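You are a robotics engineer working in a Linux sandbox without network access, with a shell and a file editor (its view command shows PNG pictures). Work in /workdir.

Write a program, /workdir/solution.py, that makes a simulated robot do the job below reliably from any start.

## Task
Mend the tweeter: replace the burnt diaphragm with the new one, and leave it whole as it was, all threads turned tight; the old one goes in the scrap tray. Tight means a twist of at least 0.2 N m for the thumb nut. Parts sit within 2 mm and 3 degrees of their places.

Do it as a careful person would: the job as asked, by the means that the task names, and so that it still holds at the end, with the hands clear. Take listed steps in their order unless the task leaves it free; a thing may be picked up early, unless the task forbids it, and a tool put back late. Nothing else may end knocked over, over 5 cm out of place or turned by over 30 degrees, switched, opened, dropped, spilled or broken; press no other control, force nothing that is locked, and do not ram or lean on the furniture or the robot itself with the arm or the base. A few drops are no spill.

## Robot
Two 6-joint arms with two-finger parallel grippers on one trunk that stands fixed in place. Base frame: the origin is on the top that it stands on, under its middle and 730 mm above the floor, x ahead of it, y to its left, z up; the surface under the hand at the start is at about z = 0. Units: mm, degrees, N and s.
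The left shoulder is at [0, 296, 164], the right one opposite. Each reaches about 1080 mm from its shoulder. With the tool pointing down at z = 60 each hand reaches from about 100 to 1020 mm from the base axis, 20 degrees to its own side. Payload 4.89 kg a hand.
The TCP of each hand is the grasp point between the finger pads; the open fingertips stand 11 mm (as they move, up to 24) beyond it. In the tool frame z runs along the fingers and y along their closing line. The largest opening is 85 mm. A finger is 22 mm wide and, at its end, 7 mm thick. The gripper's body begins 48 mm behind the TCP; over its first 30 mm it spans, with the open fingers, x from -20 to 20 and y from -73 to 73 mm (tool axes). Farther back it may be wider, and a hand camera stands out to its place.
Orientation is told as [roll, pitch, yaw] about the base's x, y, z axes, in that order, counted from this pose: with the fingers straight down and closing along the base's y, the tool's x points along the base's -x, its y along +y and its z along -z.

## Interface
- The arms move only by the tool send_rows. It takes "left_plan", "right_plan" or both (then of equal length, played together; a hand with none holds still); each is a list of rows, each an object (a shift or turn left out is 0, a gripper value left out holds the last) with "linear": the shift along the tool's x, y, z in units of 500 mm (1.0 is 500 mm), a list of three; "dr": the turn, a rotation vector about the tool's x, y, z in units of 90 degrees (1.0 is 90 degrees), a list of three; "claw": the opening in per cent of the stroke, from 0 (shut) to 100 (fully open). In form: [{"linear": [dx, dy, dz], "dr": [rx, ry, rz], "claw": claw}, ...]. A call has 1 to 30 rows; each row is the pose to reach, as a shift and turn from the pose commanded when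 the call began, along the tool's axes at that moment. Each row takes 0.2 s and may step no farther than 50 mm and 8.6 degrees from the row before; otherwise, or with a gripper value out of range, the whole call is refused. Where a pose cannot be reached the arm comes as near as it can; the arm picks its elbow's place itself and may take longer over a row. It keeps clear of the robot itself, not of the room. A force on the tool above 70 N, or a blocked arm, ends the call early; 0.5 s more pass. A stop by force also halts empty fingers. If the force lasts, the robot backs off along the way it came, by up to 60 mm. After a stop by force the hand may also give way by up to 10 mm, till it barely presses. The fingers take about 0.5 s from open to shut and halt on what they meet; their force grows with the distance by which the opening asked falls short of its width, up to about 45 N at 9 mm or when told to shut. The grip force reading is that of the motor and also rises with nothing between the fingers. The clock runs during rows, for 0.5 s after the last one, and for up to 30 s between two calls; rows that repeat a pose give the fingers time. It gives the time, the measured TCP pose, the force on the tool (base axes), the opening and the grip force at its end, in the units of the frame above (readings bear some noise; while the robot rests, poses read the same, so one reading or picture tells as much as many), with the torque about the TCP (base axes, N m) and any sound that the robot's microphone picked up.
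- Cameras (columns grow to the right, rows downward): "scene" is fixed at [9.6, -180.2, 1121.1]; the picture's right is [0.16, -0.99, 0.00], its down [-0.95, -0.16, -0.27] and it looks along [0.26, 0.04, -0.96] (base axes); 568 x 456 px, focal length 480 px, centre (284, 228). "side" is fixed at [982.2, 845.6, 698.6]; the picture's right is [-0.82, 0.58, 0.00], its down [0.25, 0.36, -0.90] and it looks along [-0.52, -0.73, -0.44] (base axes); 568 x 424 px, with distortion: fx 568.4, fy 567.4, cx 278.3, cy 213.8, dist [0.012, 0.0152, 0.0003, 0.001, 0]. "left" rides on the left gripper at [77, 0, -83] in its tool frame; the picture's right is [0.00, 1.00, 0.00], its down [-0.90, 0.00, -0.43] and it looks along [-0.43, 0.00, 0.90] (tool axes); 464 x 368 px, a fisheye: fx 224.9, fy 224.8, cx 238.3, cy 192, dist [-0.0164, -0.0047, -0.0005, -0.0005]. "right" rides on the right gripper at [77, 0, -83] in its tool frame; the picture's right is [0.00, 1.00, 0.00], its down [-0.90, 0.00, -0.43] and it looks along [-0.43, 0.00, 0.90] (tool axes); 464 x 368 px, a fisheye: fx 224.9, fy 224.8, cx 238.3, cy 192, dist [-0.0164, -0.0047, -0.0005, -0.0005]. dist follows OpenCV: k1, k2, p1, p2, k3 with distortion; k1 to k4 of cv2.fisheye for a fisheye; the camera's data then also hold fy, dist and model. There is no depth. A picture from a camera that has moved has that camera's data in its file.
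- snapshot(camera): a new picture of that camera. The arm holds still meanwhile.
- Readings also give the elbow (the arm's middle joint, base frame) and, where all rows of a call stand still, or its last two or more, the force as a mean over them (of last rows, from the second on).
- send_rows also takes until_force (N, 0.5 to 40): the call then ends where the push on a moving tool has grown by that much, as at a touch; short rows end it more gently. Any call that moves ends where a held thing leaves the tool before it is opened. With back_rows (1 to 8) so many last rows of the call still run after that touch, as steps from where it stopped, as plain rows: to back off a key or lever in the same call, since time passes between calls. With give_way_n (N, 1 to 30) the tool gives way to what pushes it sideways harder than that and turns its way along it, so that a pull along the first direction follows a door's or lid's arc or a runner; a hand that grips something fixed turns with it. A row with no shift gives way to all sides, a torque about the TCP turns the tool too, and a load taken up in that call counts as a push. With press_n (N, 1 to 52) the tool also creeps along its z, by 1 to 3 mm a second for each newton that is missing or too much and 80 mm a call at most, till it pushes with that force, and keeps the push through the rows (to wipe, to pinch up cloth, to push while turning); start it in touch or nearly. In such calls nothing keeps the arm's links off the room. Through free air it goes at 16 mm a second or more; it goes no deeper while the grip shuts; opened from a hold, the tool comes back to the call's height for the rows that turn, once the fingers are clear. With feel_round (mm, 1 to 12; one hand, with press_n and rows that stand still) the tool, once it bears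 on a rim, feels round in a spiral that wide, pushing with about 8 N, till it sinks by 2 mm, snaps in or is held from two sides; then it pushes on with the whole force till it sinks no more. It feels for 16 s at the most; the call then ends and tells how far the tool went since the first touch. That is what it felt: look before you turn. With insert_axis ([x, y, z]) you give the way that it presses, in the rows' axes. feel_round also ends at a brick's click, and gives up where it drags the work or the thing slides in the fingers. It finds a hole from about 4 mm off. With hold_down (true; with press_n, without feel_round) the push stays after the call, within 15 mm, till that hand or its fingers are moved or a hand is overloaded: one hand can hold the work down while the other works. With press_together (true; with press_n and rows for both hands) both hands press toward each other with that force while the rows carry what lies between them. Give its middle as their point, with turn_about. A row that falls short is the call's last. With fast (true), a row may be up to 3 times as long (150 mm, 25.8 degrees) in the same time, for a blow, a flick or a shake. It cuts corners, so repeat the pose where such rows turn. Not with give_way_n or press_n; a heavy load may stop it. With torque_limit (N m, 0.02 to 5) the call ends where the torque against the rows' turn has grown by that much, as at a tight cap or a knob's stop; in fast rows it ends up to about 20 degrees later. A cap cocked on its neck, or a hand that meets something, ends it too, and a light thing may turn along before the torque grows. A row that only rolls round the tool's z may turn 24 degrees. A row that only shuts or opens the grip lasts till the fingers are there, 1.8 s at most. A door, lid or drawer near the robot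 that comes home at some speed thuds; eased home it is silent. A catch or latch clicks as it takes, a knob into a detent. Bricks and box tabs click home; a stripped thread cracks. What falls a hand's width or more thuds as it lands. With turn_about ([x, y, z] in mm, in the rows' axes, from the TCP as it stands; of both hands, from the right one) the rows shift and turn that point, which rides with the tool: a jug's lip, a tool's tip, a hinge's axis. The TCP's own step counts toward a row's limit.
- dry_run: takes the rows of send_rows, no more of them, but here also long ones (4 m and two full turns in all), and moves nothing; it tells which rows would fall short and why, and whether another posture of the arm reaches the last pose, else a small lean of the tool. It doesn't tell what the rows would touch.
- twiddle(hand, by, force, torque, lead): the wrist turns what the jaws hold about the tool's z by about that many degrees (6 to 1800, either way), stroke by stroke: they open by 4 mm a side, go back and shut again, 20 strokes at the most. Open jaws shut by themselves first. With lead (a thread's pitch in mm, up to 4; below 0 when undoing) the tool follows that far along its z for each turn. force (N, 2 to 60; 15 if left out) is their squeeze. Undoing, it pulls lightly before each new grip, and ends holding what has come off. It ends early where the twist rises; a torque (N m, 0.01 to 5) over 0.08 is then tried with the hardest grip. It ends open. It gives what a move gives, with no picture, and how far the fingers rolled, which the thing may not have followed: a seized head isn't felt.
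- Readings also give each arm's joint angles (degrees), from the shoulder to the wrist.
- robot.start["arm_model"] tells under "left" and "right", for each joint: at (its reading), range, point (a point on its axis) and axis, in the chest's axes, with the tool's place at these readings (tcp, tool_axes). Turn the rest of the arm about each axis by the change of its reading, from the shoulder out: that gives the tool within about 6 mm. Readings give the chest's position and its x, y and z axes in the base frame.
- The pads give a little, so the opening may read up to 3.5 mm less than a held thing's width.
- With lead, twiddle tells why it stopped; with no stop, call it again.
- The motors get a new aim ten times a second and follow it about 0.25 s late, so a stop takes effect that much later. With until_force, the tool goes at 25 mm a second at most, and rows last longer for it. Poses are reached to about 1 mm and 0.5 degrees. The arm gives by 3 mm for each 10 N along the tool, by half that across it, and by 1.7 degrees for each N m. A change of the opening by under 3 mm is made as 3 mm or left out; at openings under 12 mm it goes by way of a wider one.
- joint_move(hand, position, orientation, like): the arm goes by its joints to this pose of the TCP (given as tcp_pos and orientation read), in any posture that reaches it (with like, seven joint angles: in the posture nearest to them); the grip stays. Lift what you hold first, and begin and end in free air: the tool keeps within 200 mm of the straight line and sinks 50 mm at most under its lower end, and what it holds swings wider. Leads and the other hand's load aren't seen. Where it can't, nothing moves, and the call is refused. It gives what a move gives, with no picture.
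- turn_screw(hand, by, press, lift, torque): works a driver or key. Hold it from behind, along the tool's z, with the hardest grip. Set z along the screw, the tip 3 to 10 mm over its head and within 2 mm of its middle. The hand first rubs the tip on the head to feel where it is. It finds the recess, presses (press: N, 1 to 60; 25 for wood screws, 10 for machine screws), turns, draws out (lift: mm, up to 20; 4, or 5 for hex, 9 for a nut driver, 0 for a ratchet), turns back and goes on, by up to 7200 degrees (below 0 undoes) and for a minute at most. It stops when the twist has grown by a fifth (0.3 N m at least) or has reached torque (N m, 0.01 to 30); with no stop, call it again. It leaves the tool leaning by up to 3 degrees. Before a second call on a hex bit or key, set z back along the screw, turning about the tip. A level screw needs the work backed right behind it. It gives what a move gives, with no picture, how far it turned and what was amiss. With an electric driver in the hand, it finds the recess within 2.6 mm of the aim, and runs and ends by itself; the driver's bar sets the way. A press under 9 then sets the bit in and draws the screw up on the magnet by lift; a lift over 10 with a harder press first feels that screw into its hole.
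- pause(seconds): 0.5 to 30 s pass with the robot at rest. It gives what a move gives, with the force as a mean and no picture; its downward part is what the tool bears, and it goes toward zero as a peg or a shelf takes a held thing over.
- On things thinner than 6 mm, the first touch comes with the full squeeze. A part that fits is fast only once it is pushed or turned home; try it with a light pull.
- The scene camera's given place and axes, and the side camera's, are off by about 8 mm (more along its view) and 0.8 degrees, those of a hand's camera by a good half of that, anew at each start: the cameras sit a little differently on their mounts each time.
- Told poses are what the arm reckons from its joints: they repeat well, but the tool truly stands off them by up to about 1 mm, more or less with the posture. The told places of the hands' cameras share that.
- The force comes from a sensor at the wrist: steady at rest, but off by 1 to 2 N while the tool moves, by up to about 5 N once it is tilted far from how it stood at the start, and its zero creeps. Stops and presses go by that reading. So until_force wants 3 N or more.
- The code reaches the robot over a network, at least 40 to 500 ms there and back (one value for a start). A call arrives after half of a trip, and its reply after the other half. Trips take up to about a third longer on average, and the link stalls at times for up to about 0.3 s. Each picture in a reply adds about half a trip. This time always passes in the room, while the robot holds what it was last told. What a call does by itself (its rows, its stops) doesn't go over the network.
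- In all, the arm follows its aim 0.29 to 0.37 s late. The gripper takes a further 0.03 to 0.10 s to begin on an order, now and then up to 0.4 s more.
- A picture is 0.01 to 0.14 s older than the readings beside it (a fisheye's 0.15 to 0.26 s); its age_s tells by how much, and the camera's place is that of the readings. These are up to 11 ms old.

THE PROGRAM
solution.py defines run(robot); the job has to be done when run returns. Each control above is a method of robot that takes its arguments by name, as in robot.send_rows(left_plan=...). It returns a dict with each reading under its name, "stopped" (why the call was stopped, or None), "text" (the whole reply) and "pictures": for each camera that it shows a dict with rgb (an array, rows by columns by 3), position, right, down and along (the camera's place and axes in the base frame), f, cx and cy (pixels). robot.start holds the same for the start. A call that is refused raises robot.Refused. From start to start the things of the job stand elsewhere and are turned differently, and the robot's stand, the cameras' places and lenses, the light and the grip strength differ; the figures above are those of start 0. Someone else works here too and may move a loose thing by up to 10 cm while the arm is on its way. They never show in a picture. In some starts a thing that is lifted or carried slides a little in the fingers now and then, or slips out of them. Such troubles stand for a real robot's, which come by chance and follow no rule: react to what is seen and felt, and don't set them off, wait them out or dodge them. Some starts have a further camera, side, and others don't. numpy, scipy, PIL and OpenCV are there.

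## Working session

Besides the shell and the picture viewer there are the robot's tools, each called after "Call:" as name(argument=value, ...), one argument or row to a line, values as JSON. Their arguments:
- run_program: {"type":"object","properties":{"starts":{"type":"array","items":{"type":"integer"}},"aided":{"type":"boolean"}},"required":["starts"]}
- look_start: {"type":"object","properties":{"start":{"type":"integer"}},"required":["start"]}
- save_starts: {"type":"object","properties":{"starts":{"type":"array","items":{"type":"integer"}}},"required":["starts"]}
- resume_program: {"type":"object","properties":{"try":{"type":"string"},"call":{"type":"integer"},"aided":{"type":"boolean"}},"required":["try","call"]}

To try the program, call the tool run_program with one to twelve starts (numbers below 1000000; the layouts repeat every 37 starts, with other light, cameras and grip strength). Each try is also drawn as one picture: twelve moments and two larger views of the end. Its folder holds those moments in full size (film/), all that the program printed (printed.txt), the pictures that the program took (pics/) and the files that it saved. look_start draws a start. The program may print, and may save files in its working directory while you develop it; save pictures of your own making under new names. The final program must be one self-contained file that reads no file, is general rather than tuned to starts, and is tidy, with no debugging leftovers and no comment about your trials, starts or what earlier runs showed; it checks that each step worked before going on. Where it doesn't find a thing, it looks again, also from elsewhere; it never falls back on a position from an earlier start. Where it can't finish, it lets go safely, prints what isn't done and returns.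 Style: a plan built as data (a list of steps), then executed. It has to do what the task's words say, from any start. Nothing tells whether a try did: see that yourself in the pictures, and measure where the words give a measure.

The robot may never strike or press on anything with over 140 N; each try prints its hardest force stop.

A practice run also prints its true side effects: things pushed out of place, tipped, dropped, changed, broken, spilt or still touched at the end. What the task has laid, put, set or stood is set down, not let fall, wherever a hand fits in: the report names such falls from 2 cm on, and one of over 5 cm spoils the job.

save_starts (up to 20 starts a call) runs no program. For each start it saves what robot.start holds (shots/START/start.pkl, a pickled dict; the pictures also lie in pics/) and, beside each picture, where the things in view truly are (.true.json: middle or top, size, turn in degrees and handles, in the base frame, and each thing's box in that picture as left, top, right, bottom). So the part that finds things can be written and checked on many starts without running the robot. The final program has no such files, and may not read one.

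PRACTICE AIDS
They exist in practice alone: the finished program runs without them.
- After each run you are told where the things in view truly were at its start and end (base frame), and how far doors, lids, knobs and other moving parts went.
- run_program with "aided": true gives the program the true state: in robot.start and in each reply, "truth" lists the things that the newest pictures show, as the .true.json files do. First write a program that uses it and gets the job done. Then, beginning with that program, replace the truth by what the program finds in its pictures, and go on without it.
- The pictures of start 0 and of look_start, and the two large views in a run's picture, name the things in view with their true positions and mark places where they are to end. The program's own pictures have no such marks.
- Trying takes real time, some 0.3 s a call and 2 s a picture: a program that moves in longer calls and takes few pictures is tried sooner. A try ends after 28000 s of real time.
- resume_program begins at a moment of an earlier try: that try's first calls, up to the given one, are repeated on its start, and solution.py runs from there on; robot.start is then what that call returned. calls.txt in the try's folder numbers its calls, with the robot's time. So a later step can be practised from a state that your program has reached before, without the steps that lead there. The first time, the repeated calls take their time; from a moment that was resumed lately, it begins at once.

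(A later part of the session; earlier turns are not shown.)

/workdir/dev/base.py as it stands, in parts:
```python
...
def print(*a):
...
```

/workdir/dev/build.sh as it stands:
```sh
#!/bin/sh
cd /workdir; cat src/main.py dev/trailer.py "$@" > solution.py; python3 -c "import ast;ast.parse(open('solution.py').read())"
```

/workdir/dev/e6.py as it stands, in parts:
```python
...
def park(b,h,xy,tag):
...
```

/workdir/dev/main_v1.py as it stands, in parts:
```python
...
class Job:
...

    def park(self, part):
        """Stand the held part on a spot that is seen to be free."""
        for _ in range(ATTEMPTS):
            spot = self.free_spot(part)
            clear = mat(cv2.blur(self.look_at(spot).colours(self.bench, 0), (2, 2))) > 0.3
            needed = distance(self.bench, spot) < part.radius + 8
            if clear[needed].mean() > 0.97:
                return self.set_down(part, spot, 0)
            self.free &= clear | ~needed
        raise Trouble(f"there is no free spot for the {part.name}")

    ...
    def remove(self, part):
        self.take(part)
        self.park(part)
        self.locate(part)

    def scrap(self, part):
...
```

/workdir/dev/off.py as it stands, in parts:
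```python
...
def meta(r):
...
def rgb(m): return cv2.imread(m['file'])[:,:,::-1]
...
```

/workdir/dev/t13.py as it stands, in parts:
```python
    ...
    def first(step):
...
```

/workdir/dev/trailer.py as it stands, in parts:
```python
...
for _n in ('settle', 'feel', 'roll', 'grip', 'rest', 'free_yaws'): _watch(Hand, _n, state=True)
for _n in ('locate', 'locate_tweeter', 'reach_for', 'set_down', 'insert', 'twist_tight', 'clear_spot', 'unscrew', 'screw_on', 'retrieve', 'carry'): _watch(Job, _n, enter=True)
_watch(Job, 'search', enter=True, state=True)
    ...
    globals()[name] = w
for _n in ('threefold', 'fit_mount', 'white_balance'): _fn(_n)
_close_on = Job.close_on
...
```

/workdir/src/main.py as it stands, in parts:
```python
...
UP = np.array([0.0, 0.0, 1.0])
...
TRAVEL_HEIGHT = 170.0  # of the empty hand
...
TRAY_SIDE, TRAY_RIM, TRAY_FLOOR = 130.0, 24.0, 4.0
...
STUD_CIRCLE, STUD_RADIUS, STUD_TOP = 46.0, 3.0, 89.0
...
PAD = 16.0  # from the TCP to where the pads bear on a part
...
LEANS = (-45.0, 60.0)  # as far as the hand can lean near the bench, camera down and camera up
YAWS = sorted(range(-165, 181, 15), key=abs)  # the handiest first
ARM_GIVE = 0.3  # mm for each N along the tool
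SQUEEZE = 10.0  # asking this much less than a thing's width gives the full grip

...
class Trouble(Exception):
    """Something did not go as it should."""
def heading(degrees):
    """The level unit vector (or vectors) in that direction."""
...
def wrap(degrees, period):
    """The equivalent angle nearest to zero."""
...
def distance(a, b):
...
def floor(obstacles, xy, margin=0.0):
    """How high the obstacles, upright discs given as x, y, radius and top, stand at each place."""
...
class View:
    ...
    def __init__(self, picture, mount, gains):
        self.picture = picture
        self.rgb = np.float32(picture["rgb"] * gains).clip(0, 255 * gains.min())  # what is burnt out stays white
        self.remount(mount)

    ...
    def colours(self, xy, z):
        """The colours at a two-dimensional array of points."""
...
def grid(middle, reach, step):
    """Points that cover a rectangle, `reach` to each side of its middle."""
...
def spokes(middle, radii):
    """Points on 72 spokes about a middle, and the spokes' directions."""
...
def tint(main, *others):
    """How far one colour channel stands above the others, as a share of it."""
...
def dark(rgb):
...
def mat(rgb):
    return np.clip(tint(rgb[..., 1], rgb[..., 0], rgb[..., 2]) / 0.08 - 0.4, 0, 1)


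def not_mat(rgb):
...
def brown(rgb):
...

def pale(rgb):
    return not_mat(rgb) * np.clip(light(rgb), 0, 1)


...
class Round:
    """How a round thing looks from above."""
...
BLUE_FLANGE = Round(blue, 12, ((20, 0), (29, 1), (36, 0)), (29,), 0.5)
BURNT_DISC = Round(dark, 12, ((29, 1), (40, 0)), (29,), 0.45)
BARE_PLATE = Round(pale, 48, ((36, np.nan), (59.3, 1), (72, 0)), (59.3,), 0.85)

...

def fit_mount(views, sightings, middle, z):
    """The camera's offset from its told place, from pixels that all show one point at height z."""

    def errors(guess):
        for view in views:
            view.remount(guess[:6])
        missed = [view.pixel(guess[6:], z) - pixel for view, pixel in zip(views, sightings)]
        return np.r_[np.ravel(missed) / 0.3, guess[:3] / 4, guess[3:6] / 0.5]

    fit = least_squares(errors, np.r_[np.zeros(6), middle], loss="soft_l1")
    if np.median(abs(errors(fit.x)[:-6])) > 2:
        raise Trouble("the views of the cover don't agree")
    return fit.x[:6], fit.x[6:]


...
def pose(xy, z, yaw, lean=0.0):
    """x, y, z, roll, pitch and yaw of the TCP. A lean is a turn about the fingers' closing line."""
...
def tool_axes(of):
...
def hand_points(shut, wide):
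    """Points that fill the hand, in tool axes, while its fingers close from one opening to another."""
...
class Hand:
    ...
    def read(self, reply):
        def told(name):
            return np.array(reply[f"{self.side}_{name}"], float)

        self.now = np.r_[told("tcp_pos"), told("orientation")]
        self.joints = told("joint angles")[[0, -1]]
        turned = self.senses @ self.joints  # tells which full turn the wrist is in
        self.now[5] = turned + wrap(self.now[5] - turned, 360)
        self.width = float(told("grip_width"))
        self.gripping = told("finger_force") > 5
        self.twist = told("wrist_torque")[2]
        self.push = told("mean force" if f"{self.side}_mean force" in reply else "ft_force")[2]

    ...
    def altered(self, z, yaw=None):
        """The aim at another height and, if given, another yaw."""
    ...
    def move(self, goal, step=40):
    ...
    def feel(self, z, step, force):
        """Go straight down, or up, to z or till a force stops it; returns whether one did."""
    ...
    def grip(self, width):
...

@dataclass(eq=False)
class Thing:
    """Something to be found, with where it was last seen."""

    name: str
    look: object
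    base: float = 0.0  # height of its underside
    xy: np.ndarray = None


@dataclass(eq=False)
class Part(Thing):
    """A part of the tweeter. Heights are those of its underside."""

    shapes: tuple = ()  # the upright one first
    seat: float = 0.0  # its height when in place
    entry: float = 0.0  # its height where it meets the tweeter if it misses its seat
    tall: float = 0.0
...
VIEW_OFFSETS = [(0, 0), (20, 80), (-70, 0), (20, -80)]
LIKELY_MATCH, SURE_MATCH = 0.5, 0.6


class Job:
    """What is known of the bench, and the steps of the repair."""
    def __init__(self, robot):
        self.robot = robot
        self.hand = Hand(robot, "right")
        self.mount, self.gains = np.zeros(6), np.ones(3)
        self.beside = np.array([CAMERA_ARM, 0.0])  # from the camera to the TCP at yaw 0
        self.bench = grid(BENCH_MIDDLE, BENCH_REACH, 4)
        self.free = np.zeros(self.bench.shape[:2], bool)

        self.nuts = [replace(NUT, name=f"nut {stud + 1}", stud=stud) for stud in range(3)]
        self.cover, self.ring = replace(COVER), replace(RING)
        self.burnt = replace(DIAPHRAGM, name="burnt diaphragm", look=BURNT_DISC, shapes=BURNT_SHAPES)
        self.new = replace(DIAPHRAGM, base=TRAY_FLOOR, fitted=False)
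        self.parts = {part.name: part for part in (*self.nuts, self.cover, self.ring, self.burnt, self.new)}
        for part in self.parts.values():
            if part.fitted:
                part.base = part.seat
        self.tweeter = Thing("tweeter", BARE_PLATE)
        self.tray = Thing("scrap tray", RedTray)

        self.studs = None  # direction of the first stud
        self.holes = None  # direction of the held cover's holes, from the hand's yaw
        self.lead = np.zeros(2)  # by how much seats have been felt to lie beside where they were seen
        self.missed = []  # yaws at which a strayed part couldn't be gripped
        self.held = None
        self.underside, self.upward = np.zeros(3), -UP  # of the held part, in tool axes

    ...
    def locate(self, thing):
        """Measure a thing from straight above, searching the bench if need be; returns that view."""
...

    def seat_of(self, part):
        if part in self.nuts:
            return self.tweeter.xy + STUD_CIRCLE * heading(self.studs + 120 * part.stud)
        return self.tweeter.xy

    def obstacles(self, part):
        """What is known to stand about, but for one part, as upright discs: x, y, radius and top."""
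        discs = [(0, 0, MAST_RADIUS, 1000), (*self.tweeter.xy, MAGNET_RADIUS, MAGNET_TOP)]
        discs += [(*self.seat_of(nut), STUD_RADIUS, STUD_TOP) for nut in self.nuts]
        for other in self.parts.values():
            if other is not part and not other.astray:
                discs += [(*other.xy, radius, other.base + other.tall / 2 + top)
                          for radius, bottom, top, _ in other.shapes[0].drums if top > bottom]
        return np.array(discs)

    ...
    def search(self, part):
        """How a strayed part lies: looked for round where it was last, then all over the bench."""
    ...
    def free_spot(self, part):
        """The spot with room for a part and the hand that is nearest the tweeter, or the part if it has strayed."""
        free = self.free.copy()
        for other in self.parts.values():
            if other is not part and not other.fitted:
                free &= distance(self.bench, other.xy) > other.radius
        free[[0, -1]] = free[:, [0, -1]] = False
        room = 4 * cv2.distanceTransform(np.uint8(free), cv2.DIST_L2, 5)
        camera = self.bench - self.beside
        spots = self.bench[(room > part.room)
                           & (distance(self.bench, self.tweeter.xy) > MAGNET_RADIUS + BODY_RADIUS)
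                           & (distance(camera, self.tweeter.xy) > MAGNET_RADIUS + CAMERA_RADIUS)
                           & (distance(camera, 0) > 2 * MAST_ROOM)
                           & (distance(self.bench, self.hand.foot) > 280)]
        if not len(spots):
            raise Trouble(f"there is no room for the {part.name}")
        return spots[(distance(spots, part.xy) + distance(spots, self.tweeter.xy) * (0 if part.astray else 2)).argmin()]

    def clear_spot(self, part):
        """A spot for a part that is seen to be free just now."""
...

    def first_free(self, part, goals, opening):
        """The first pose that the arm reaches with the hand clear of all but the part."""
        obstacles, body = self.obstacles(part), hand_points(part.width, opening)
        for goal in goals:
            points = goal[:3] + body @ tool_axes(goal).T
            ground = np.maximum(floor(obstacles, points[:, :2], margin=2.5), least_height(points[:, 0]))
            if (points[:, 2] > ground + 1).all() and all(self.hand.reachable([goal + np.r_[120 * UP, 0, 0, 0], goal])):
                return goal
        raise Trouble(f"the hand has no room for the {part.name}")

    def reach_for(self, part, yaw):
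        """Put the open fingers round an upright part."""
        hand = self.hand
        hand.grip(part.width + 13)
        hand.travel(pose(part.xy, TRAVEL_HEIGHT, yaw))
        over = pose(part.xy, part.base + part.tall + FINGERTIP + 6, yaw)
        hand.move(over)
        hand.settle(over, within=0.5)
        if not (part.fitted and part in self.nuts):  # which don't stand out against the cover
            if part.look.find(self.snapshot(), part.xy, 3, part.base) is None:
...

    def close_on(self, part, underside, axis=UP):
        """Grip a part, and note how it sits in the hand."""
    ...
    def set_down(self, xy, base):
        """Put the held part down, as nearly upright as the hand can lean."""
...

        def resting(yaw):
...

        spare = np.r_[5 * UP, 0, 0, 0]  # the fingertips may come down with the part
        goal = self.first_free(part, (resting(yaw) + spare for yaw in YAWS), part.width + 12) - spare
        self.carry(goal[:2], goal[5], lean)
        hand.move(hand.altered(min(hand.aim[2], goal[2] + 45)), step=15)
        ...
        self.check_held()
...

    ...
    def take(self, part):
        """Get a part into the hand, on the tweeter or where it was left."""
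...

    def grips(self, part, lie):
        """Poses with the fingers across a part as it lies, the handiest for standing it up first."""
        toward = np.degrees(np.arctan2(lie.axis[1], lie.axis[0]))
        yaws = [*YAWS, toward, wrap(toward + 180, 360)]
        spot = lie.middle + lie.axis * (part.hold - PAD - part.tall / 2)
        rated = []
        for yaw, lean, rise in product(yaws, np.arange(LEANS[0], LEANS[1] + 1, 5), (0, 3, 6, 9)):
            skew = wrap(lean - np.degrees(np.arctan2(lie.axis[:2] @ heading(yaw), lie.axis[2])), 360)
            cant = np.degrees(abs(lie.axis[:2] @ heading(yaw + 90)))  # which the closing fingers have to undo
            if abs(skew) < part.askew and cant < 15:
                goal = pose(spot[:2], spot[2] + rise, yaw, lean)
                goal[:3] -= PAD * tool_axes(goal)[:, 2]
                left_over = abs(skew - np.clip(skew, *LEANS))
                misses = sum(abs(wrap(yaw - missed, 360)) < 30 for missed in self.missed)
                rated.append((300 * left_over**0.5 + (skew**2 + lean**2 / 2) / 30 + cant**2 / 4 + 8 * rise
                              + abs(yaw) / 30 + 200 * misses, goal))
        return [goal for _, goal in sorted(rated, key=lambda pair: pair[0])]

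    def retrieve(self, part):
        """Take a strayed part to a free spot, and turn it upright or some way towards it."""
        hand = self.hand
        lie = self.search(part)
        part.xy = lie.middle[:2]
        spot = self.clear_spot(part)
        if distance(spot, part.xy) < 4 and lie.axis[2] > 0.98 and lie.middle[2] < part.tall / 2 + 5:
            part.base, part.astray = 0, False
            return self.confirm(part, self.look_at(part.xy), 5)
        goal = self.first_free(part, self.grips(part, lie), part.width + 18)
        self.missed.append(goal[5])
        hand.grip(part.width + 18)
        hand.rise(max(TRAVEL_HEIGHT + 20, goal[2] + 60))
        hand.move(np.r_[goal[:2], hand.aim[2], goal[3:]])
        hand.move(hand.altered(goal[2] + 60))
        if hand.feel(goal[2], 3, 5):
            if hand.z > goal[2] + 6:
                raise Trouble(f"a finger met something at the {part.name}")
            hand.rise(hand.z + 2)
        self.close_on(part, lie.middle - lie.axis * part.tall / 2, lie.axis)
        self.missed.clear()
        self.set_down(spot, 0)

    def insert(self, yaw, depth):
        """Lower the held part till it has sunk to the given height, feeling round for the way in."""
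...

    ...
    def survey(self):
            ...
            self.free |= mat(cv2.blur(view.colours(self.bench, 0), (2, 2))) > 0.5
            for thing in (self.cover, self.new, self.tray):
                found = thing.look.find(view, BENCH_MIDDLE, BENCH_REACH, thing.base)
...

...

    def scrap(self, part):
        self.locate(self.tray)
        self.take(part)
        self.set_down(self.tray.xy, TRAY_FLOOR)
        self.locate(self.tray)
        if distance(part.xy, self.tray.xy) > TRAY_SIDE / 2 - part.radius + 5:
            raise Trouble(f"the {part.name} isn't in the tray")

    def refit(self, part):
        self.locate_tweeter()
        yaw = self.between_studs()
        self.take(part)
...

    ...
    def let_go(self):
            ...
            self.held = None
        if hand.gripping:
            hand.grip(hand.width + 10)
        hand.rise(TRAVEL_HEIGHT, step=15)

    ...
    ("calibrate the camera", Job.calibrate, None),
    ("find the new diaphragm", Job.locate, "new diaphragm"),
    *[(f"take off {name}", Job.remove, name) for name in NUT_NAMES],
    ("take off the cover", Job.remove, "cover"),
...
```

```bash
cd /workdir; python3 - <<'E'
s=open('src/main.py').read()
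def rep(a,b):
    global s
    assert s.count(a)==1,(s.count(a),a)
    s=s.replace(a,b)
rep('''        self.rgb = np.float32(picture["rgb"] * gains).clip(0, 255 * gains.min())  # what is burnt out stays white
''','''        self.rgb = np.float32(picture["rgb"] * gains)
''')
rep('''    return np.clip(tint(rgb[..., 1], rgb[..., 0], rgb[..., 2]) / 0.08 - 0.4, 0, 1)
''','''    green = np.clip(tint(rgb[..., 1], rgb[..., 0], rgb[..., 2]) / 0.08 - 0.4, 0, 1)
    return green * np.interp(rgb[..., 1], (238, 250), (1, 0))  # the tint of overexposed pixels means nothing
''')
rep('''def pale(rgb):''','''def scorched(rgb):
    return brown(rgb) + dark(rgb)


def pale(rgb):''')
rep("Round(dark, 12, ((29, 1), (40, 0)), (29,), 0.45)","Round(scorched, 12, ((22.5, 1), (29, 0.6), (38, 0)), (29,), 0.55)")
rep("(59.3,), 0.85)","(59.3,), 0.82)")
# trays
rep('''def fit_mount(views''','''def fourfold(view, middle, z):
    """The direction of a corner of a tray."""
    points, ways = spokes(middle, np.arange(0.55, 0.65, 0.02) * TRAY_SIDE)
    seen = not_mat(view.colours(points, z)).sum(1)
    return np.angle(seen @ (ways @ [1, 1j]) ** 4, deg=True) / 4


def fit_mount(views''')
rep('''@dataclass(eq=False)
class Part(Thing):''','''@dataclass(eq=False)
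class Tray(Thing):
    rim: float = TRAY_RIM
    corner: float = 0.0  # the direction of one

    def discs(self):
        """Its floor and its walls, as obstacles."""
        corners = self.xy + (TRAY_SIDE - 3) / 2**0.5 * heading(self.corner + np.arange(0, 361, 90))
        walls = np.linspace(corners[:-1], corners[1:], 24, endpoint=False).reshape(-1, 2)
        return [(*self.xy, TRAY_SIDE / 2, TRAY_FLOOR), *((*xy, 2.5, self.rim) for xy in walls)]

    def contains(self, part):
        return (heading(self.corner + np.arange(45, 360, 90)) @ (part.xy - self.xy)).max() < TRAY_SIDE / 2 - 25


@dataclass(eq=False)
class Part(Thing):''')
rep('''        self.tray = Thing("scrap tray", RedTray)
''','''        self.scrap_tray = Tray("scrap tray", RedTray)
        self.spares_tray = Tray("spares tray", None, rim=16)
''')
rep('''    def seat_of(self, part):''','''    def locate_scrap_tray(self):
        tray = self.scrap_tray
        view = self.locate(tray)
        tray.corner = fourfold(view, tray.xy, tray.rim)

    def locate_spares(self):
        """Measure the new diaphragm, and the tray in whose middle it lies."""
        tray, view = self.spares_tray, self.locate(self.new)
        tray.xy, tray.corner = self.new.xy, fourfold(view, self.new.xy, tray.rim)

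    def seat_of(self, part):''')
rep('''        discs += [(*self.seat_of(nut), STUD_RADIUS, STUD_TOP) for nut in self.nuts]
''','''        discs += [(*self.seat_of(nut), STUD_RADIUS, STUD_TOP) for nut in self.nuts]
        discs += self.scrap_tray.discs() + self.spares_tray.discs()
''')
rep("(self.cover, self.new, self.tray)","(self.cover, self.new, self.scrap_tray)")
rep('''    ("find the new diaphragm", Job.locate, "new diaphragm"),
''','''    ("find the new diaphragm", Job.locate_spares, None),
    ("find the scrap tray", Job.locate_scrap_tray, None),
''')
a=s.index("    def scrap(self"); b=s.index("    def refit(self")
s=s[:a]+'''    def scrap(self, part):
        tray = self.scrap_tray
        self.locate_scrap_tray()
        if not tray.contains(part):
            self.take(part)
            self.set_down(tray.xy, TRAY_FLOOR)
            self.locate_scrap_tray()
        if not tray.contains(part):
            raise Trouble(f"the {part.name} isn't in the tray")

'''+s[b:]
rep("free &= distance(self.bench, other.xy) > other.radius\n","free &= distance(self.bench, other.xy) > other.radius + BERTH * other.astray\n")
rep("LIKELY_MATCH, SURE_MATCH = 0.5, 0.6\n","LIKELY_MATCH, SURE_MATCH = 0.5, 0.6\nBERTH = 45.0  # that other parts give a strayed one\n")
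# first_free returns None
rep('''        """The first pose that the arm reaches with the hand clear of all but the part."""
        obstacles, body = self.obstacles(part), hand_points(part.width, opening)
''','''        """The first pose that the arm reaches with the hand clear of all but the part, or None."""
        obstacles, body = self.obstacles(part), hand_points(part.width, part.width + OPENING)
''')
rep("def first_free(self, part, goals, opening):","def first_free(self, part, goals):")
rep('''                return goal
        raise Trouble(f"the hand has no room for the {part.name}")
''','''                return goal
        return None
''')
rep("        hand.grip(part.width + 13)\n","        hand.grip(part.width + OPENING)\n")
rep('''SQUEEZE = 10.0  # asking''','''OPENING = 13.0  # beyond a thing's width, to pass round it
SQUEEZE = 10.0  # asking''')
rep('''        goal = self.first_free(part, (resting(yaw) + spare for yaw in YAWS), part.width + 12) - spare
''','''        goal = self.first_free(part, (resting(yaw) + spare for yaw in YAWS))
        if goal is None:
            self.free &= distance(self.bench, xy) > part.radius
            raise Trouble(f"the hand has no room to put the {part.name} down")
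        goal = goal - spare
''')
a=s.index("    def grips(self"); b=s.index("    def insert(self")
s=s[:a]+'''    def grips(self, part, lie):
        """Poses with the fingers across a part as it lies, the handiest for standing it up first."""
        toward = np.degrees(np.arctan2(lie.axis[1], lie.axis[0]))
        yaws = [*YAWS, toward, wrap(toward + 180, 360)]
        spot = lie.middle + lie.axis * (part.hold - PAD - part.tall / 2)
        ground, body = floor(self.obstacles(part), spot[:2]), hand_points(part.width, part.width)
        rated = []
        for lean in np.arange(LEANS[0], LEANS[1] + 1, 5):
            lowest = spot[2] + ((body - PAD * UP) @ tool_axes(pose((0, 0), 0, 0, lean))[2]).min()
            rise = np.clip(ground + 1.5 - lowest, 0, 9)
            for yaw, more in product(yaws, (0, 2)):
                skew = wrap(lean - np.degrees(np.arctan2(lie.axis[:2] @ heading(yaw), lie.axis[2])), 360)
                cant = np.degrees(abs(lie.axis[:2] @ heading(yaw + 90)))  # which the closing fingers have to undo
                if abs(skew) < part.askew and cant < 15:
                    goal = pose(spot[:2], spot[2] + rise + more, yaw, lean)
                    goal[:3] -= PAD * tool_axes(goal)[:, 2]
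                    left_over = abs(skew - np.clip(skew, *LEANS))
                    misses = sum(abs(wrap(yaw - missed, 360)) < 40 for missed in self.missed)
                    rated.append((300 * left_over**0.5 + (skew**2 + lean**2 / 2) / 30 + cant**2 / 4
                                  + 8 * (rise + more) + abs(yaw) / 30 + 200 * misses, goal))
        return [goal for _, goal in sorted(rated, key=lambda pair: pair[0])]

    def pick_up(self, part, lie, goal):
        hand = self.hand
        self.missed.append(goal[5])
        hand.grip(part.width + OPENING)
        hand.rise(max(TRAVEL_HEIGHT + 20, goal[2] + 60))
        hand.move(np.r_[goal[:2], hand.aim[2], goal[3:]])
        hand.move(hand.altered(goal[2] + 60))
        if hand.feel(goal[2], 3, 5):
            if hand.z > goal[2] + 6:
                raise Trouble(f"a finger met something at the {part.name}")
            hand.rise(hand.z + 2)
        self.close_on(part, lie.middle - lie.axis * part.tall / 2, lie.axis)
        self.missed.clear()

    def make_way(self, part):
        """Move the part that stands nearest to a strayed one further off."""
        gaps = {other: distance(other.xy, part.xy) - other.room - part.radius for other in self.parts.values()
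                if other.base == 0 and not other.astray}
        if min(gaps.values(), default=BERTH) > BERTH - 5:
            raise Trouble(f"the hand has no room for the {part.name}")
        self.park(min(gaps, key=gaps.get))

    def retrieve(self, part):
        """Take a strayed part to a free spot, and turn it upright or some way towards it."""
        lie = self.search(part)
        part.xy = lie.middle[:2]
        if part is self.burnt:  # which goes straight to its tray, either way up
            lie = lie._replace(axis=lie.axis * np.copysign(1, lie.axis[2]))
            self.locate_scrap_tray()
            spot, base = self.scrap_tray.xy, TRAY_FLOOR
            there = self.scrap_tray.contains(part)
        else:
            spot, base = self.clear_spot(part), 0
            there = distance(spot, part.xy) < 4 and lie.axis[2] > 0.98
        if there and lie.middle[2] < base + part.tall / 2 + 5:
            part.base, part.astray = base, False
            return
        goal = self.first_free(part, self.grips(part, lie))
        if goal is None:
            return self.make_way(part)
        self.pick_up(part, lie, goal)
        self.set_down(spot, base)

'''+s[b:]
rep('''    def grips(self, part, lie):''','''    def park(self, part):
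        spot = self.clear_spot(part)
        self.take(part)
        self.set_down(spot, 0)

    def grips(self, part, lie):''')
rep('''            spot = self.clear_spot(part)
            self.take(part)
            self.set_down(spot, 0)

    def scrap''','''            self.park(part)

    def scrap''')
rep("        if hand.gripping:\n","        if hand.z < TRAVEL_HEIGHT - 25:\n")
rep('''        self.gripping = told("finger_force") > 5\n''','')
open('src/main.py','w').write(s)
t=open('dev/trailer.py').read()
t=t.replace("'retrieve', 'carry')","'retrieve', 'carry', 'make_way')").replace("('threefold', 'fit_mount'","('threefold', 'fourfold', 'fit_mount'")
open('dev/trailer.py','w').write(t)
E
cat > dev/t_tray.py <<'E'
import sys; sys.path.insert(0,'/workdir/dev')
from off import *
import time
er=[];G=[]
for r in sorted(glob.glob('runs/02[123]_*')):
    ms=meta(r); o=[]
    for key,nm,z in (('locate(new diaphragm)','white spares tray',16),('locate(scrap tray)','scrap tray',24)):
        for m in ms:
            t=[t for t in m['truth'] or [] if t['name']==nm]
            if key in m['stack'] and t:
                o.append(wrap(fourfold(view(m),np.array(t[0]['centre'][:2]),z)-45-t[0]['yaw'],90)); break
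    er+=o
    g=0
    for m in ms[:60:3]:
        v=view(m); c=v.colours(grid(v.eye[:2],90,3),0); green=tint(c[...,1],c[...,0],c[...,2])>0.1; g=max(g,np.percentile(c[...,1][green],70))
    G.append(g)
print(np.round(er,1)); print(np.sort(G).round())
E
OMP_NUM_THREADS=1 python3 dev/t_tray.py; sed -i 's/looks=\[.*/looks=[BURNT_DISC]/; s/if f\[0\]!=.dark.:/if f[0] not in ("dark","scorched"):/' dev/t_burnt.py;  OMP_NUM_THREADS=1 python3 dev/t_burnt.py | grep "^(1\|^(5\|pale\|blue\|not_mat"
```

```text
(11, np.False_) 18 min [0.72] err max [4.12]
(11, np.True_) 19 min [0.92] err max [1.4]
(15, np.True_) 9 min [0.85] err max [0.86]
(59, np.False_) 21 min [0.85] err max [4.99]
('blue', False, np.False_) 9 min before/after [0.79 0.79]
('blue', False, np.True_) 26 min before/after [0.8  0.52]
('blue', True, np.True_) 5 min before/after [0.79 0.79]
('not_mat', False, np.False_) 2 min before/after [0.94 0.94]
('not_mat', False, np.True_) 26 min before/after [0.93 0.93]
('pale', False, np.True_) 27 min before/after [0.84 0.84]Traceback (most recent call last):
  File "/workdir/dev/t_tray.py", line 15, in <module>
    v=view(m); c=v.colours(grid(v.eye[:2],90,3),0); green=tint(c[...,1],c[...,0],c[...,2])>0.1; g=max(g,np.percentile(c[...,1][green],70))
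                                                                                                        ~~~~~~~~~~~~~^^^^^^^^^^^^^^^^^^^^
    return _quantile_unchecked(
        a, q, axis, out, overwrite_input, method, keepdims, weights)
    return _ureduce(a,
                    func=_quantile_ureduce_func,
    ...<5 lines>...
                    overwrite_input=overwrite_input,
                    method=method)
    r = func(a, **kwargs)
    result = _quantile(arr,
                       quantiles=q,
    ...<2 lines>...
                       out=out,
                       weights=wgt)
    slices_having_nans = np.isnan(arr[-1, ...])
                                  ~~~^^^^^^^^^
IndexError: index -1 is out of bounds for axis 0 with size 0
```

```bash
cd /workdir; ls; ls dev runs | head -100; wc -l src/main.py
```

```text
dev
pics
runs
shots
solution.py
src
start0
v
dev:
base.py
build.sh
drops.py
e1.py
e10.py
e11.py
e12.py
e2.py
e3.py
e4.py
e5.py
e6.py
e7.py
e8.py
e9.py
ev.py
lay.py
lg.sh
main_v1.py
main_v2.py
main_v3.py
mont.py
mount0.npy
off.py
pk.py
solid.py
sum.py
t1.py
t10.py
t11.py
t12.py
t13.py
t14.py
t15.py
t16.py
t2.py
t3.py
t4.py
t5.py
t6.py
t7.py
t8.py
t9.py
t_brown.py
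t_bull.py
t_burnt.py
t_fake.py
t_low.py
t_ring.py
t_ring2.py
t_room.py
t_tray.py
trailer.py
trailer_v2.py
v0.py
x1.py
x2.py
x_big.py
x_drop.py
x_inject.py

runs:
003_start0
004_start0
005_start0
006_start0
006_start1
006_start2
007_start0
007_start6
008_start0
009_start0
010_start0
011_start0
012_start0
013_start12
013_start16
013_start17
013_start19
013_start22
013_start31
013_start32
013_start4
013_start5
013_start7
013_start8
013_start9
014_start101
014_start202
014_start303
014_start404
014_start42
014_start44
014_start505
014_start56
015_start46
015_start49
015_start54
015_start68
1319 src/main.py
```

```bash
cd /workdir; sed -n 1,420p src/main.py
```

```text
"""Replace the burnt diaphragm of a tweeter.

The right hand does the work and finds everything with its own camera. PLAN, at
the end of the file, lists the steps; each looks before it acts, checks its result
and is tried again if something goes wrong. A part that has slipped or been moved
is first searched for and stood upright on the bench, however it lies.
Units are mm, degrees, N and N m, in the base frame.
"""
import re
from dataclasses import dataclass, replace
from itertools import chain, product
from typing import NamedTuple

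import cv2
import numpy as np
from scipy.ndimage import gaussian_filter, gaussian_filter1d
from scipy.optimize import least_squares
from scipy.spatial.transform import Rotation

UP = np.array([0.0, 0.0, 1.0])

# The bench.
BENCH_MIDDLE, BENCH_REACH = np.array([270.0, 0.0]), np.array([230.0, 400.0])
VANTAGE_POINTS = [(200, -60), (290, 60), (250, -220), (250, 220)]  # for the camera
SURVEY_HEIGHT = 330.0
TRAVEL_HEIGHT = 170.0  # of the empty hand
MAST_RADIUS, MAST_ROOM = 40.0, 65.0  # the mast stands at the origin; the camera keeps its distance
MAT_COLOUR = np.array([0.82, 1.0, 0.83])
TRAY_SIDE, TRAY_RIM, TRAY_FLOOR = 130.0, 24.0, 4.0

# The tweeter.
MAGNET_RADIUS, MAGNET_TOP = 63.5, 48.0
STUD_CIRCLE, STUD_RADIUS, STUD_TOP = 46.0, 3.0, 89.0
THREAD_PITCH, THREAD_TURNS = 1.0, 6.0
SNUG_TWIST, TIGHT_TWIST, AIMED_TWIST = 0.15, 0.26, 0.34

# The hand.
CAMERA_ARM = 77.0  # from the TCP to the camera, seen from above
BODY_RADIUS, CAMERA_RADIUS = 80.0, 38.0
FINGERTIP = 24.0  # the most that the fingers stand out beyond the TCP
PAD = 16.0  # from the TCP to where the pads bear on a part
STROKE = 85.0
LEANS = (-45.0, 60.0)  # as far as the hand can lean near the bench, camera down and camera up
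YAWS = sorted(range(-165, 181, 15), key=abs)  # the handiest first
ARM_GIVE = 0.3  # mm for each N along the tool
OPENING = 13.0  # beyond a thing's width, to pass round it
SQUEEZE = 10.0  # asking this much less than a thing's width gives the full grip

ATTEMPTS = 6  # at a step
POKES = 30  # to find the way into a seat


class Trouble(Exception):
    """Something did not go as it should."""


def heading(degrees):
    """The level unit vector (or vectors) in that direction."""
    angle = np.radians(degrees)
    return np.stack([np.cos(angle), np.sin(angle)], -1)


def wrap(degrees, period):
    """The equivalent angle nearest to zero."""
    return (degrees + period / 2) % period - period / 2


def distance(a, b):
    return np.linalg.norm(np.subtract(a, b), axis=-1)


def unit(vector):
    return vector / np.linalg.norm(vector, axis=-1, keepdims=True)


def floor(obstacles, xy, margin=0.0):
    """How high the obstacles, upright discs given as x, y, radius and top, stand at each place."""
    inside = distance(xy[..., None, :], obstacles[:, :2]) < obstacles[:, 2] + margin
    return (inside * obstacles[:, 3]).max(-1)


def least_height(x):
    """How high the hand has to keep beyond the bench's far edge, where the leaflet leans."""
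    return 1.4 * (x - BENCH_MIDDLE[0] - BENCH_REACH[0] + 25)


# ---------------------------------------------------------------- seeing


class View:
    """A picture from the hand's fisheye camera, read at points of the room."""

    def __init__(self, picture, mount, gains):
        self.picture = picture
        self.rgb = np.float32(picture["rgb"] * gains)
        self.remount(mount)

    def remount(self, mount):
        """Correct the told place of the camera by a shift and a turn in its own axes."""
        told = np.column_stack([self.picture[key] for key in ("right", "down", "along")])
        self.eye = self.picture["position"] + told @ mount[:3]
        self.axes = told @ Rotation.from_rotvec(mount[3:], degrees=True).as_matrix()

    def pixel(self, xy, z):
        lens = self.picture
        ray = (xy - self.eye[:2]) @ self.axes[:2] + (z - self.eye[2]) * self.axes[2]
        aside = np.hypot(ray[..., 0], ray[..., 1]) + 1e-9
        angle = np.arctan2(aside, ray[..., 2])
        scale = angle * np.polyval([*lens["dist"][::-1], 1.0], angle**2) / aside
        return [lens["cx"], lens["cy"]] + ray[..., :2] * scale[..., None] * [lens["f"], lens["fy"]]

    def shows(self, xy, z):
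        half = np.array(self.rgb.shape[1::-1]) / 2
        return (abs(self.pixel(xy, z) - half) < half - 12).all(-1)

    def colours(self, xy, z):
        """The colours at a two-dimensional array of points."""
        where = self.pixel(xy, z).astype(np.float32)
        return cv2.remap(self.rgb, where, None, cv2.INTER_CUBIC).clip(0, None)


def grid(middle, reach, step):
    """Points that cover a rectangle, `reach` to each side of its middle."""
    xs, ys = (np.arange(-half, half + step / 2, step) for half in np.broadcast_to(reach, 2))
    return np.stack(np.meshgrid(xs, ys, indexing="ij"), -1) + middle


def spokes(middle, radii):
    """Points on 72 spokes about a middle, and the spokes' directions."""
    ways = heading(np.arange(0, 360, 5))
    return middle + ways[:, None] * radii[:, None], ways


def tint(main, *others):
    """How far one colour channel stands above the others, as a share of it."""
    return (main - np.maximum.reduce(others)) / (main + 12)


def light(rgb):
    return rgb.mean(-1) / 128


def dark(rgb):
    return -np.log(rgb.mean(-1) + 12) / 2


def mat(rgb):
    green = np.clip(tint(rgb[..., 1], rgb[..., 0], rgb[..., 2]) / 0.08 - 0.4, 0, 1)
    return green * np.interp(rgb[..., 1], (238, 250), (1, 0))  # the tint of overexposed pixels means nothing


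def not_mat(rgb):
    return 1 - mat(rgb)


def red(rgb):
    return np.clip(tint(rgb[..., 0], rgb[..., 1], rgb[..., 2]) / 0.3, 0, 1)


def blue(rgb):
    return np.clip(tint(rgb[..., 2], rgb[..., 0], rgb[..., 1]) / 0.3, 0, 1)


def yellow(rgb):
    warm = rgb[..., :2].min(-1)
    return np.clip((warm - rgb[..., 2]) / (warm + 60) / 0.15 - 0.7, 0, 1)


def brown(rgb):
    reddish = tint(rgb[..., 0], rgb[..., 1], rgb[..., 2])
    return np.interp(reddish, (0, 0.15, 0.45, 0.6), (0, 1, 1, 0)) * np.interp(rgb[..., 0], (130, 190), (1, 0))


def scorched(rgb):
    return brown(rgb) + dark(rgb)


def pale(rgb):
    return not_mat(rgb) * np.clip(light(rgb), 0, 1)


def brass(rgb):
    return yellow(rgb) + 0.6 * pale(rgb)  # glare turns it white


def dull(rgb):
    return not_mat(rgb) * np.clip(2 - 2 * light(rgb), 0, 1)


def white_balance(view):
    """The gains that give the bench mat, most of what is in view, its own colour."""
    seen = view.colours(grid(view.eye[:2], 150, 4), 0).reshape(-1, 3) + 1
    return MAT_COLOUR / np.median(seen / seen[:, 1:2], axis=0)


def fit_rims(view, middle, z, radii):
    """The middle of concentric edges at height z, from a guess good to about a millimetre."""
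    across = np.linspace(-2.5, 2.5, 21)
    for _ in range(4):
        terms, offsets, trust = [], [], []
        for rim, radius in enumerate(radii):
            points, ways = spokes(middle, radius + across)
            seen = view.colours(points, z)
            contrast = distance(seen[:, :4].mean(1), seen[:, -4:].mean(1))
            seen = seen**2.2  # the lens blurs light, not pixel values
            inner, outer = seen[:, :4].mean(1, keepdims=True), seen[:, -4:].mean(1, keepdims=True)
            inside = ((seen - outer) * (inner - outer)).sum(-1) / (((inner - outer) ** 2).sum(-1) + 1)
            offsets.append((inside.clip(0, 1).mean(1) - 0.5) * np.ptp(across))
            trust.append(contrast / (contrast + 30))
            terms.append(np.column_stack([ways, np.eye(len(radii))[[rim] * len(ways)]]))
        terms, offsets, trust = map(np.concatenate, (terms, offsets, trust))
        fit = least_squares(lambda x: trust * (terms @ x - offsets), np.zeros(terms.shape[1]),
                            loss="cauchy", f_scale=0.15)
        middle = middle + fit.x[:2]
    return middle


@dataclass(frozen=True)
class Round:
    """How a round thing looks from above."""

    cue: callable  # turns colours into the value that the bands give
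    height: float  # of the face seen, over the thing's underside
    bands: tuple  # (outer radius, value), from the middle outward; nan stands for anything
    rims: tuple  # radii of its sharp edges
    least: float  # the least match that counts

    def match(self, view, points, base):
        """For each point of a 1 mm grid, how well the thing would fit there, up to 1."""
        outer, values = np.array(self.bands).T
        radius = distance(grid(0, outer[-1], 1), 0)
        pattern = np.interp(radius, np.ravel([outer - 0.7, outer + 0.7], "F")[:-1],
                            np.ravel([values, np.roll(values, -1)], "F")[:-1])
        disc = np.float32((radius < outer[-1]) & ~np.isnan(pattern))
        disc /= disc.sum()
        pattern = np.nan_to_num(pattern)
        pattern -= (pattern * disc).sum()
        seen = np.float32(self.cue(view.colours(points, base + self.height)))
        spread = cv2.filter2D(seen**2, -1, disc) - cv2.filter2D(seen, -1, disc) ** 2
        shared = cv2.filter2D(seen, -1, np.float32(pattern * disc))
        return shared / np.sqrt((spread + 0.002) * (pattern**2 * disc).sum())

    def find(self, view, around, reach, base):
        """Its middle within `reach` of `around`, or None."""
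        points = grid(around, np.add(reach, self.bands[-1][0]), 1)
        match = self.match(view, points, base)
        match[(abs(points - around) > reach).any(-1)] = 0
        if match.max() < self.least:
            return None
        best = points.reshape(-1, 2)[match.argmax()]
        return fit_rims(view, best, base + self.height, self.rims)


class RedTray:
    """How the scrap tray looks from above: red, square and of a known size."""

    @staticmethod
    def find(view, around, reach, base):
        points = grid(around, np.add(reach, TRAY_SIDE), 1)
        mask = cv2.blur(red(view.colours(points, base + TRAY_RIM)), (3, 3)) > 0.6
        for outline in cv2.findContours(np.uint8(mask), cv2.RETR_EXTERNAL, cv2.CHAIN_APPROX_SIMPLE)[0]:
            (column, row), sides, _ = cv2.minAreaRect(outline)
            sized = all(0.9 < side / TRAY_SIDE < 1.2 for side in sides)
            if sized and cv2.contourArea(outline) > 0.9 * np.prod(sides):
                return points[0, 0] + (row, column)
        return None


BULLSEYE = Round(light, 49, ((5.6, 0.35), (13, 0), (18.1, 1), (23, 0)), (13, 18.1), 0.45)
NUT_HEAD = Round(not_mat, 34, ((12.5, 1), (21, 0)), (12.5,), 0.78)
BRASS_RING = Round(brass, 14, ((22.5, 0), (29, 1), (36, 0)), (23.8, 29), 0.4)
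BLUE_FLANGE = Round(blue, 12, ((20, 0), (29, 1), (36, 0)), (29,), 0.5)
BURNT_DISC = Round(scorched, 12, ((22.5, 1), (29, 0.6), (38, 0)), (29,), 0.55)
BARE_PLATE = Round(pale, 48, ((36, np.nan), (59.3, 1), (72, 0)), (59.3,), 0.82)


@dataclass(frozen=True)
class Solid:
    """How a part looks from any side: as a stack of drums about one axis."""

    cue: callable  # turns colours into the value that the drums give
    drums: tuple  # (radius, bottom, top, value), from the bottom up; heights count from the middle
    tilts: tuple  # least and most angle of its axis from the vertical
    ride: float  # least height of its middle over what is beneath it
    bore: float = 0.0

    # The rounds of a fit: scatter of places and of axes, number of tries, size of the patches.
    ROUNDS = ((8, 5, 600, 24), (5, 0.5, 300, 24), (4, 0.3, 200, 28), (3, 0.25, 150, 32), (2, 0.15, 120, 32),
              (1.4, 0.1, 100, 40), (1, 0.07, 80, 40), (0.7, 0.05, 60, 48), (0.4, 0.03, 60, 48))

    @property
    def size(self):
        return max(np.hypot(radius, max(-bottom, top)) for radius, bottom, top, _ in self.drums)

    def lowest(self, middle, axis):
        """The height of its lowest point."""
        up = axis[..., 2].clip(-1, 1)
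        return middle[..., 2] + np.min([np.minimum(bottom * up, top * up) - radius * np.sqrt(1 - up**2)
                                        for radius, bottom, top, _ in self.drums], 0)

    def draw(self, eye, rays, middles, axes, blur):
        """For each way it may lie, the value that each ray meets, and whether the ray passes near."""
        out, axes = np.float32(eye - middles), np.float32(axes)
        above, climb = (out * axes).sum(1, keepdims=True), axes @ rays.T + 1e-6
        a, b, c = 1 - climb**2 + 1e-6, out @ rays.T - above * climb, (out**2).sum(1, keepdims=True) - above**2

        def aside(length):
            return np.sqrt(abs(c + length * (2 * b + length * a)))

        def nearest(bottom, top):
            ends = (bottom - above) / climb, (top - above) / climb
            return aside(np.clip(-b / a, np.minimum(*ends), np.maximum(*ends)))

        drawn, covered, near = np.zeros((3, *a.shape), np.float32)
        margin = 2 * blur + 2 + self.size / 12
        for radius, bottom, top, value in self.drums:
            share = np.clip((radius - nearest(bottom, top)) / blur + 0.5, 0, 1)
            if self.bore:
                farthest = np.maximum(nearest(bottom, bottom), nearest(top, top))
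                share *= np.clip((farthest - self.bore) / blur + 0.5, 0, 1)
            drawn += np.where(above > bottom, share, share * (1 - covered)) * (value - drawn)
            covered = np.maximum(covered, share)
            near = np.maximum(near, np.clip((radius + margin - nearest(bottom - margin, top + margin)) / blur, 0, 1))
        return drawn, near

    def match(self, view, middles, axes, scatter, side):
        """For each way it may lie, how well its colour and its edges fit a view, up to 1."""
        reach, along = 1.2 * self.size + 2 * scatter + 3, unit(middles[0] - view.eye)
        across = unit(np.cross(along, [1, 0, 0]))
        points = middles[0] + grid(0, reach, reach / side) @ [across, np.cross(along, across)]
        rgb = view.colours(points[..., :2], points[..., 2:])
        rays, seen, shade = (cv2.resize(np.float32(patch), (side, side), interpolation=cv2.INTER_AREA) for patch in
                             (points - view.eye, self.cue(rgb), np.dstack([2 * dark(rgb), 0.4 * mat(rgb)])))
        drawn, near = self.draw(view.eye, unit(rays).reshape(-1, 3), middles, axes, max(2 * reach / side, scatter))

        slopes = np.array(np.gradient(shade, axis=(0, 1)))
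        slopes /= np.sqrt((slopes**2).sum((0, 3), keepdims=True) + 0.05**2)
        normals = np.array(np.gradient(drawn.reshape(-1, side, side), axis=(1, 2)))
        outline = np.hypot(*normals) + 1e-6
        aligned = sum((normals * slope[:, None]).sum(0) ** 2 for slope in np.moveaxis(slopes, 3, 0))
        edges = (aligned / outline).sum((1, 2)) / (outline.sum((1, 2)) + 1)

        near /= near.sum(1, keepdims=True) + 1e-3
        drawn -= (drawn * near).sum(1, keepdims=True)
        spread = near @ seen.ravel() ** 2 - (near @ seen.ravel()) ** 2
        colour = (drawn * near) @ seen.ravel() / np.sqrt((spread + 0.02) * ((drawn**2 * near).sum(1) + 1e-4))
        return (colour + 2 * edges) / 3

    def fit(self, views, guess, obstacles):
        """How it lies near a guess, found by trying ever closer round the best ways so far."""
        views = [view for view in views if view.shows(guess[:2], guess[2])]
        if len(views) < 2:
            return Lie(0, guess, UP)
        random, kept = np.random.default_rng(0), 12
        middles, axes = np.tile(guess, (kept, 1)), np.tile(UP, (kept, 1))
        for scatter, swing, tries, side in self.ROUNDS:
            parents = random.integers(kept, size=tries)
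            middles = np.r_[middles, middles[parents] + random.normal(0, scatter, (tries, 3)) * [1, 1, 1.5]]
            axes = unit(np.r_[axes, axes[parents] + random.normal(0, swing, (tries, 3))])
            up = axes[:, 2:].clip(*np.cos(np.radians(self.tilts[::-1])))
            axes = np.c_[unit(axes[:, :2] + 1e-9) * np.sqrt(1 - up**2), up]
            middles[:, 2] = np.maximum(middles[:, 2] - np.minimum(self.lowest(middles, axes) + 1, 0),
                                       floor(obstacles, middles[:, :2]) + self.ride)
            match = np.mean([self.match(view, middles, axes, scatter, side) for view in views], 0)
            best = np.argsort(-match)[:kept]
            middles, axes = middles[best], axes[best]
        return Lie(match.max(), middles[0], axes[0])

    def guesses(self, views, around, obstacles):
        """A few places near `around` where all views show a blob of its colour and size."""
        points, heights = grid(around, 180, 3), np.arange(10.0, 125, 8)[:, None, None]
        seen = np.array([np.mean([self.cue(view.colours(points, z)) * view.shows(points, z) for view in views], 0)
                         for z in heights.ravel()])
        blur = np.array([0, 0.2, 0.2]) * max(drum[0] for drum in self.drums)
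        blob = (gaussian_filter(seen, blur) - gaussian_filter(seen, 2 * blur)) * np.exp(-distance(points, around) / 100)
        blob *= heights > floor(obstacles, points) + self.ride
        for _ in range(6):
            level, *cell = np.unravel_index(blob.argmax(), blob.shape)
            guess = np.r_[points[tuple(cell)], heights[level, 0]]
            blob[np.hypot(distance(points, guess[:2]), (heights - guess[2]) / 2) < self.size] = 0
            yield guess


class Lie(NamedTuple):
    """How a part lies."""

    match: float
    middle: np.ndarray
    axis: np.ndarray  # from its underside to its top


def either_way_up(solid):
    return solid, replace(solid, tilts=(180 - solid.tilts[1], 180))


NUT_SHAPES = (*either_way_up(Solid(pale, ((3, -17, -17, 0), (6, -17, -17, 1), (6, -17, 3, 0.5), (12.7, 3, 3, 1),
                                          (12.7, 3, 17, 0.55), (12.7, 17, 17, 1)), (0, 0), 10)),
              Solid(pale, ((5.5, -17, 3, 1), (12.7, 3, 17, 1), (12.7, 17, 17, 0.3)), (73, 90), 10))
COVER_SHAPES = (Solid(dull, ((60, -24.5, 6.5, 1), (23, 6.5, 24.5, 1), (18.1, 24.5, 24.5, 0), (13, 24.5, 24.5, 1)),
                      (0, 90), -3),)
RING_SHAPES = (Solid(yellow, ((29, -7, 7, 1),), (0, 90), -6, bore=23.5),)
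BURNT_SHAPES = either_way_up(Solid(brown, ((29, -11.5, 0.5, 0.6), (22.5, 0.5, 5, 1), (14, 5, 10, 1)), (0, 90), 8))
NEW_SHAPES = either_way_up(Solid(blue, ((29, -11.5, 0.5, 1), (23, 0.5, 4.5, 1), (20, 4.5, 8, 0), (13, 8, 11.5, 0)),
                                 (0, 90), 8))


def threefold(views, middle, heights, radii):
    """The direction, modulo 120, of three round things on the stud circle.

    Their edges lie between the two radii, at each of the heights.
    """
    turns = np.arange(0, 360, 0.25)
    places = middle + STUD_CIRCLE * heading(turns)
    ways = heading(np.arange(0, 360, 7.5))
    edge = 0
    for view, z in product(views, heights):
        inner, outer = (view.colours(places[:, None] + radius * ways, z) for radius in radii)
        edge = edge + np.sqrt(distance(inner, outer)).mean(1)
    edge = gaussian_filter1d(edge.reshape(3, -1).sum(0), 1.5, mode="wrap")
    before, peak, after = edge.take(edge.argmax() + np.array([-1, 0, 1]), mode="wrap")
```

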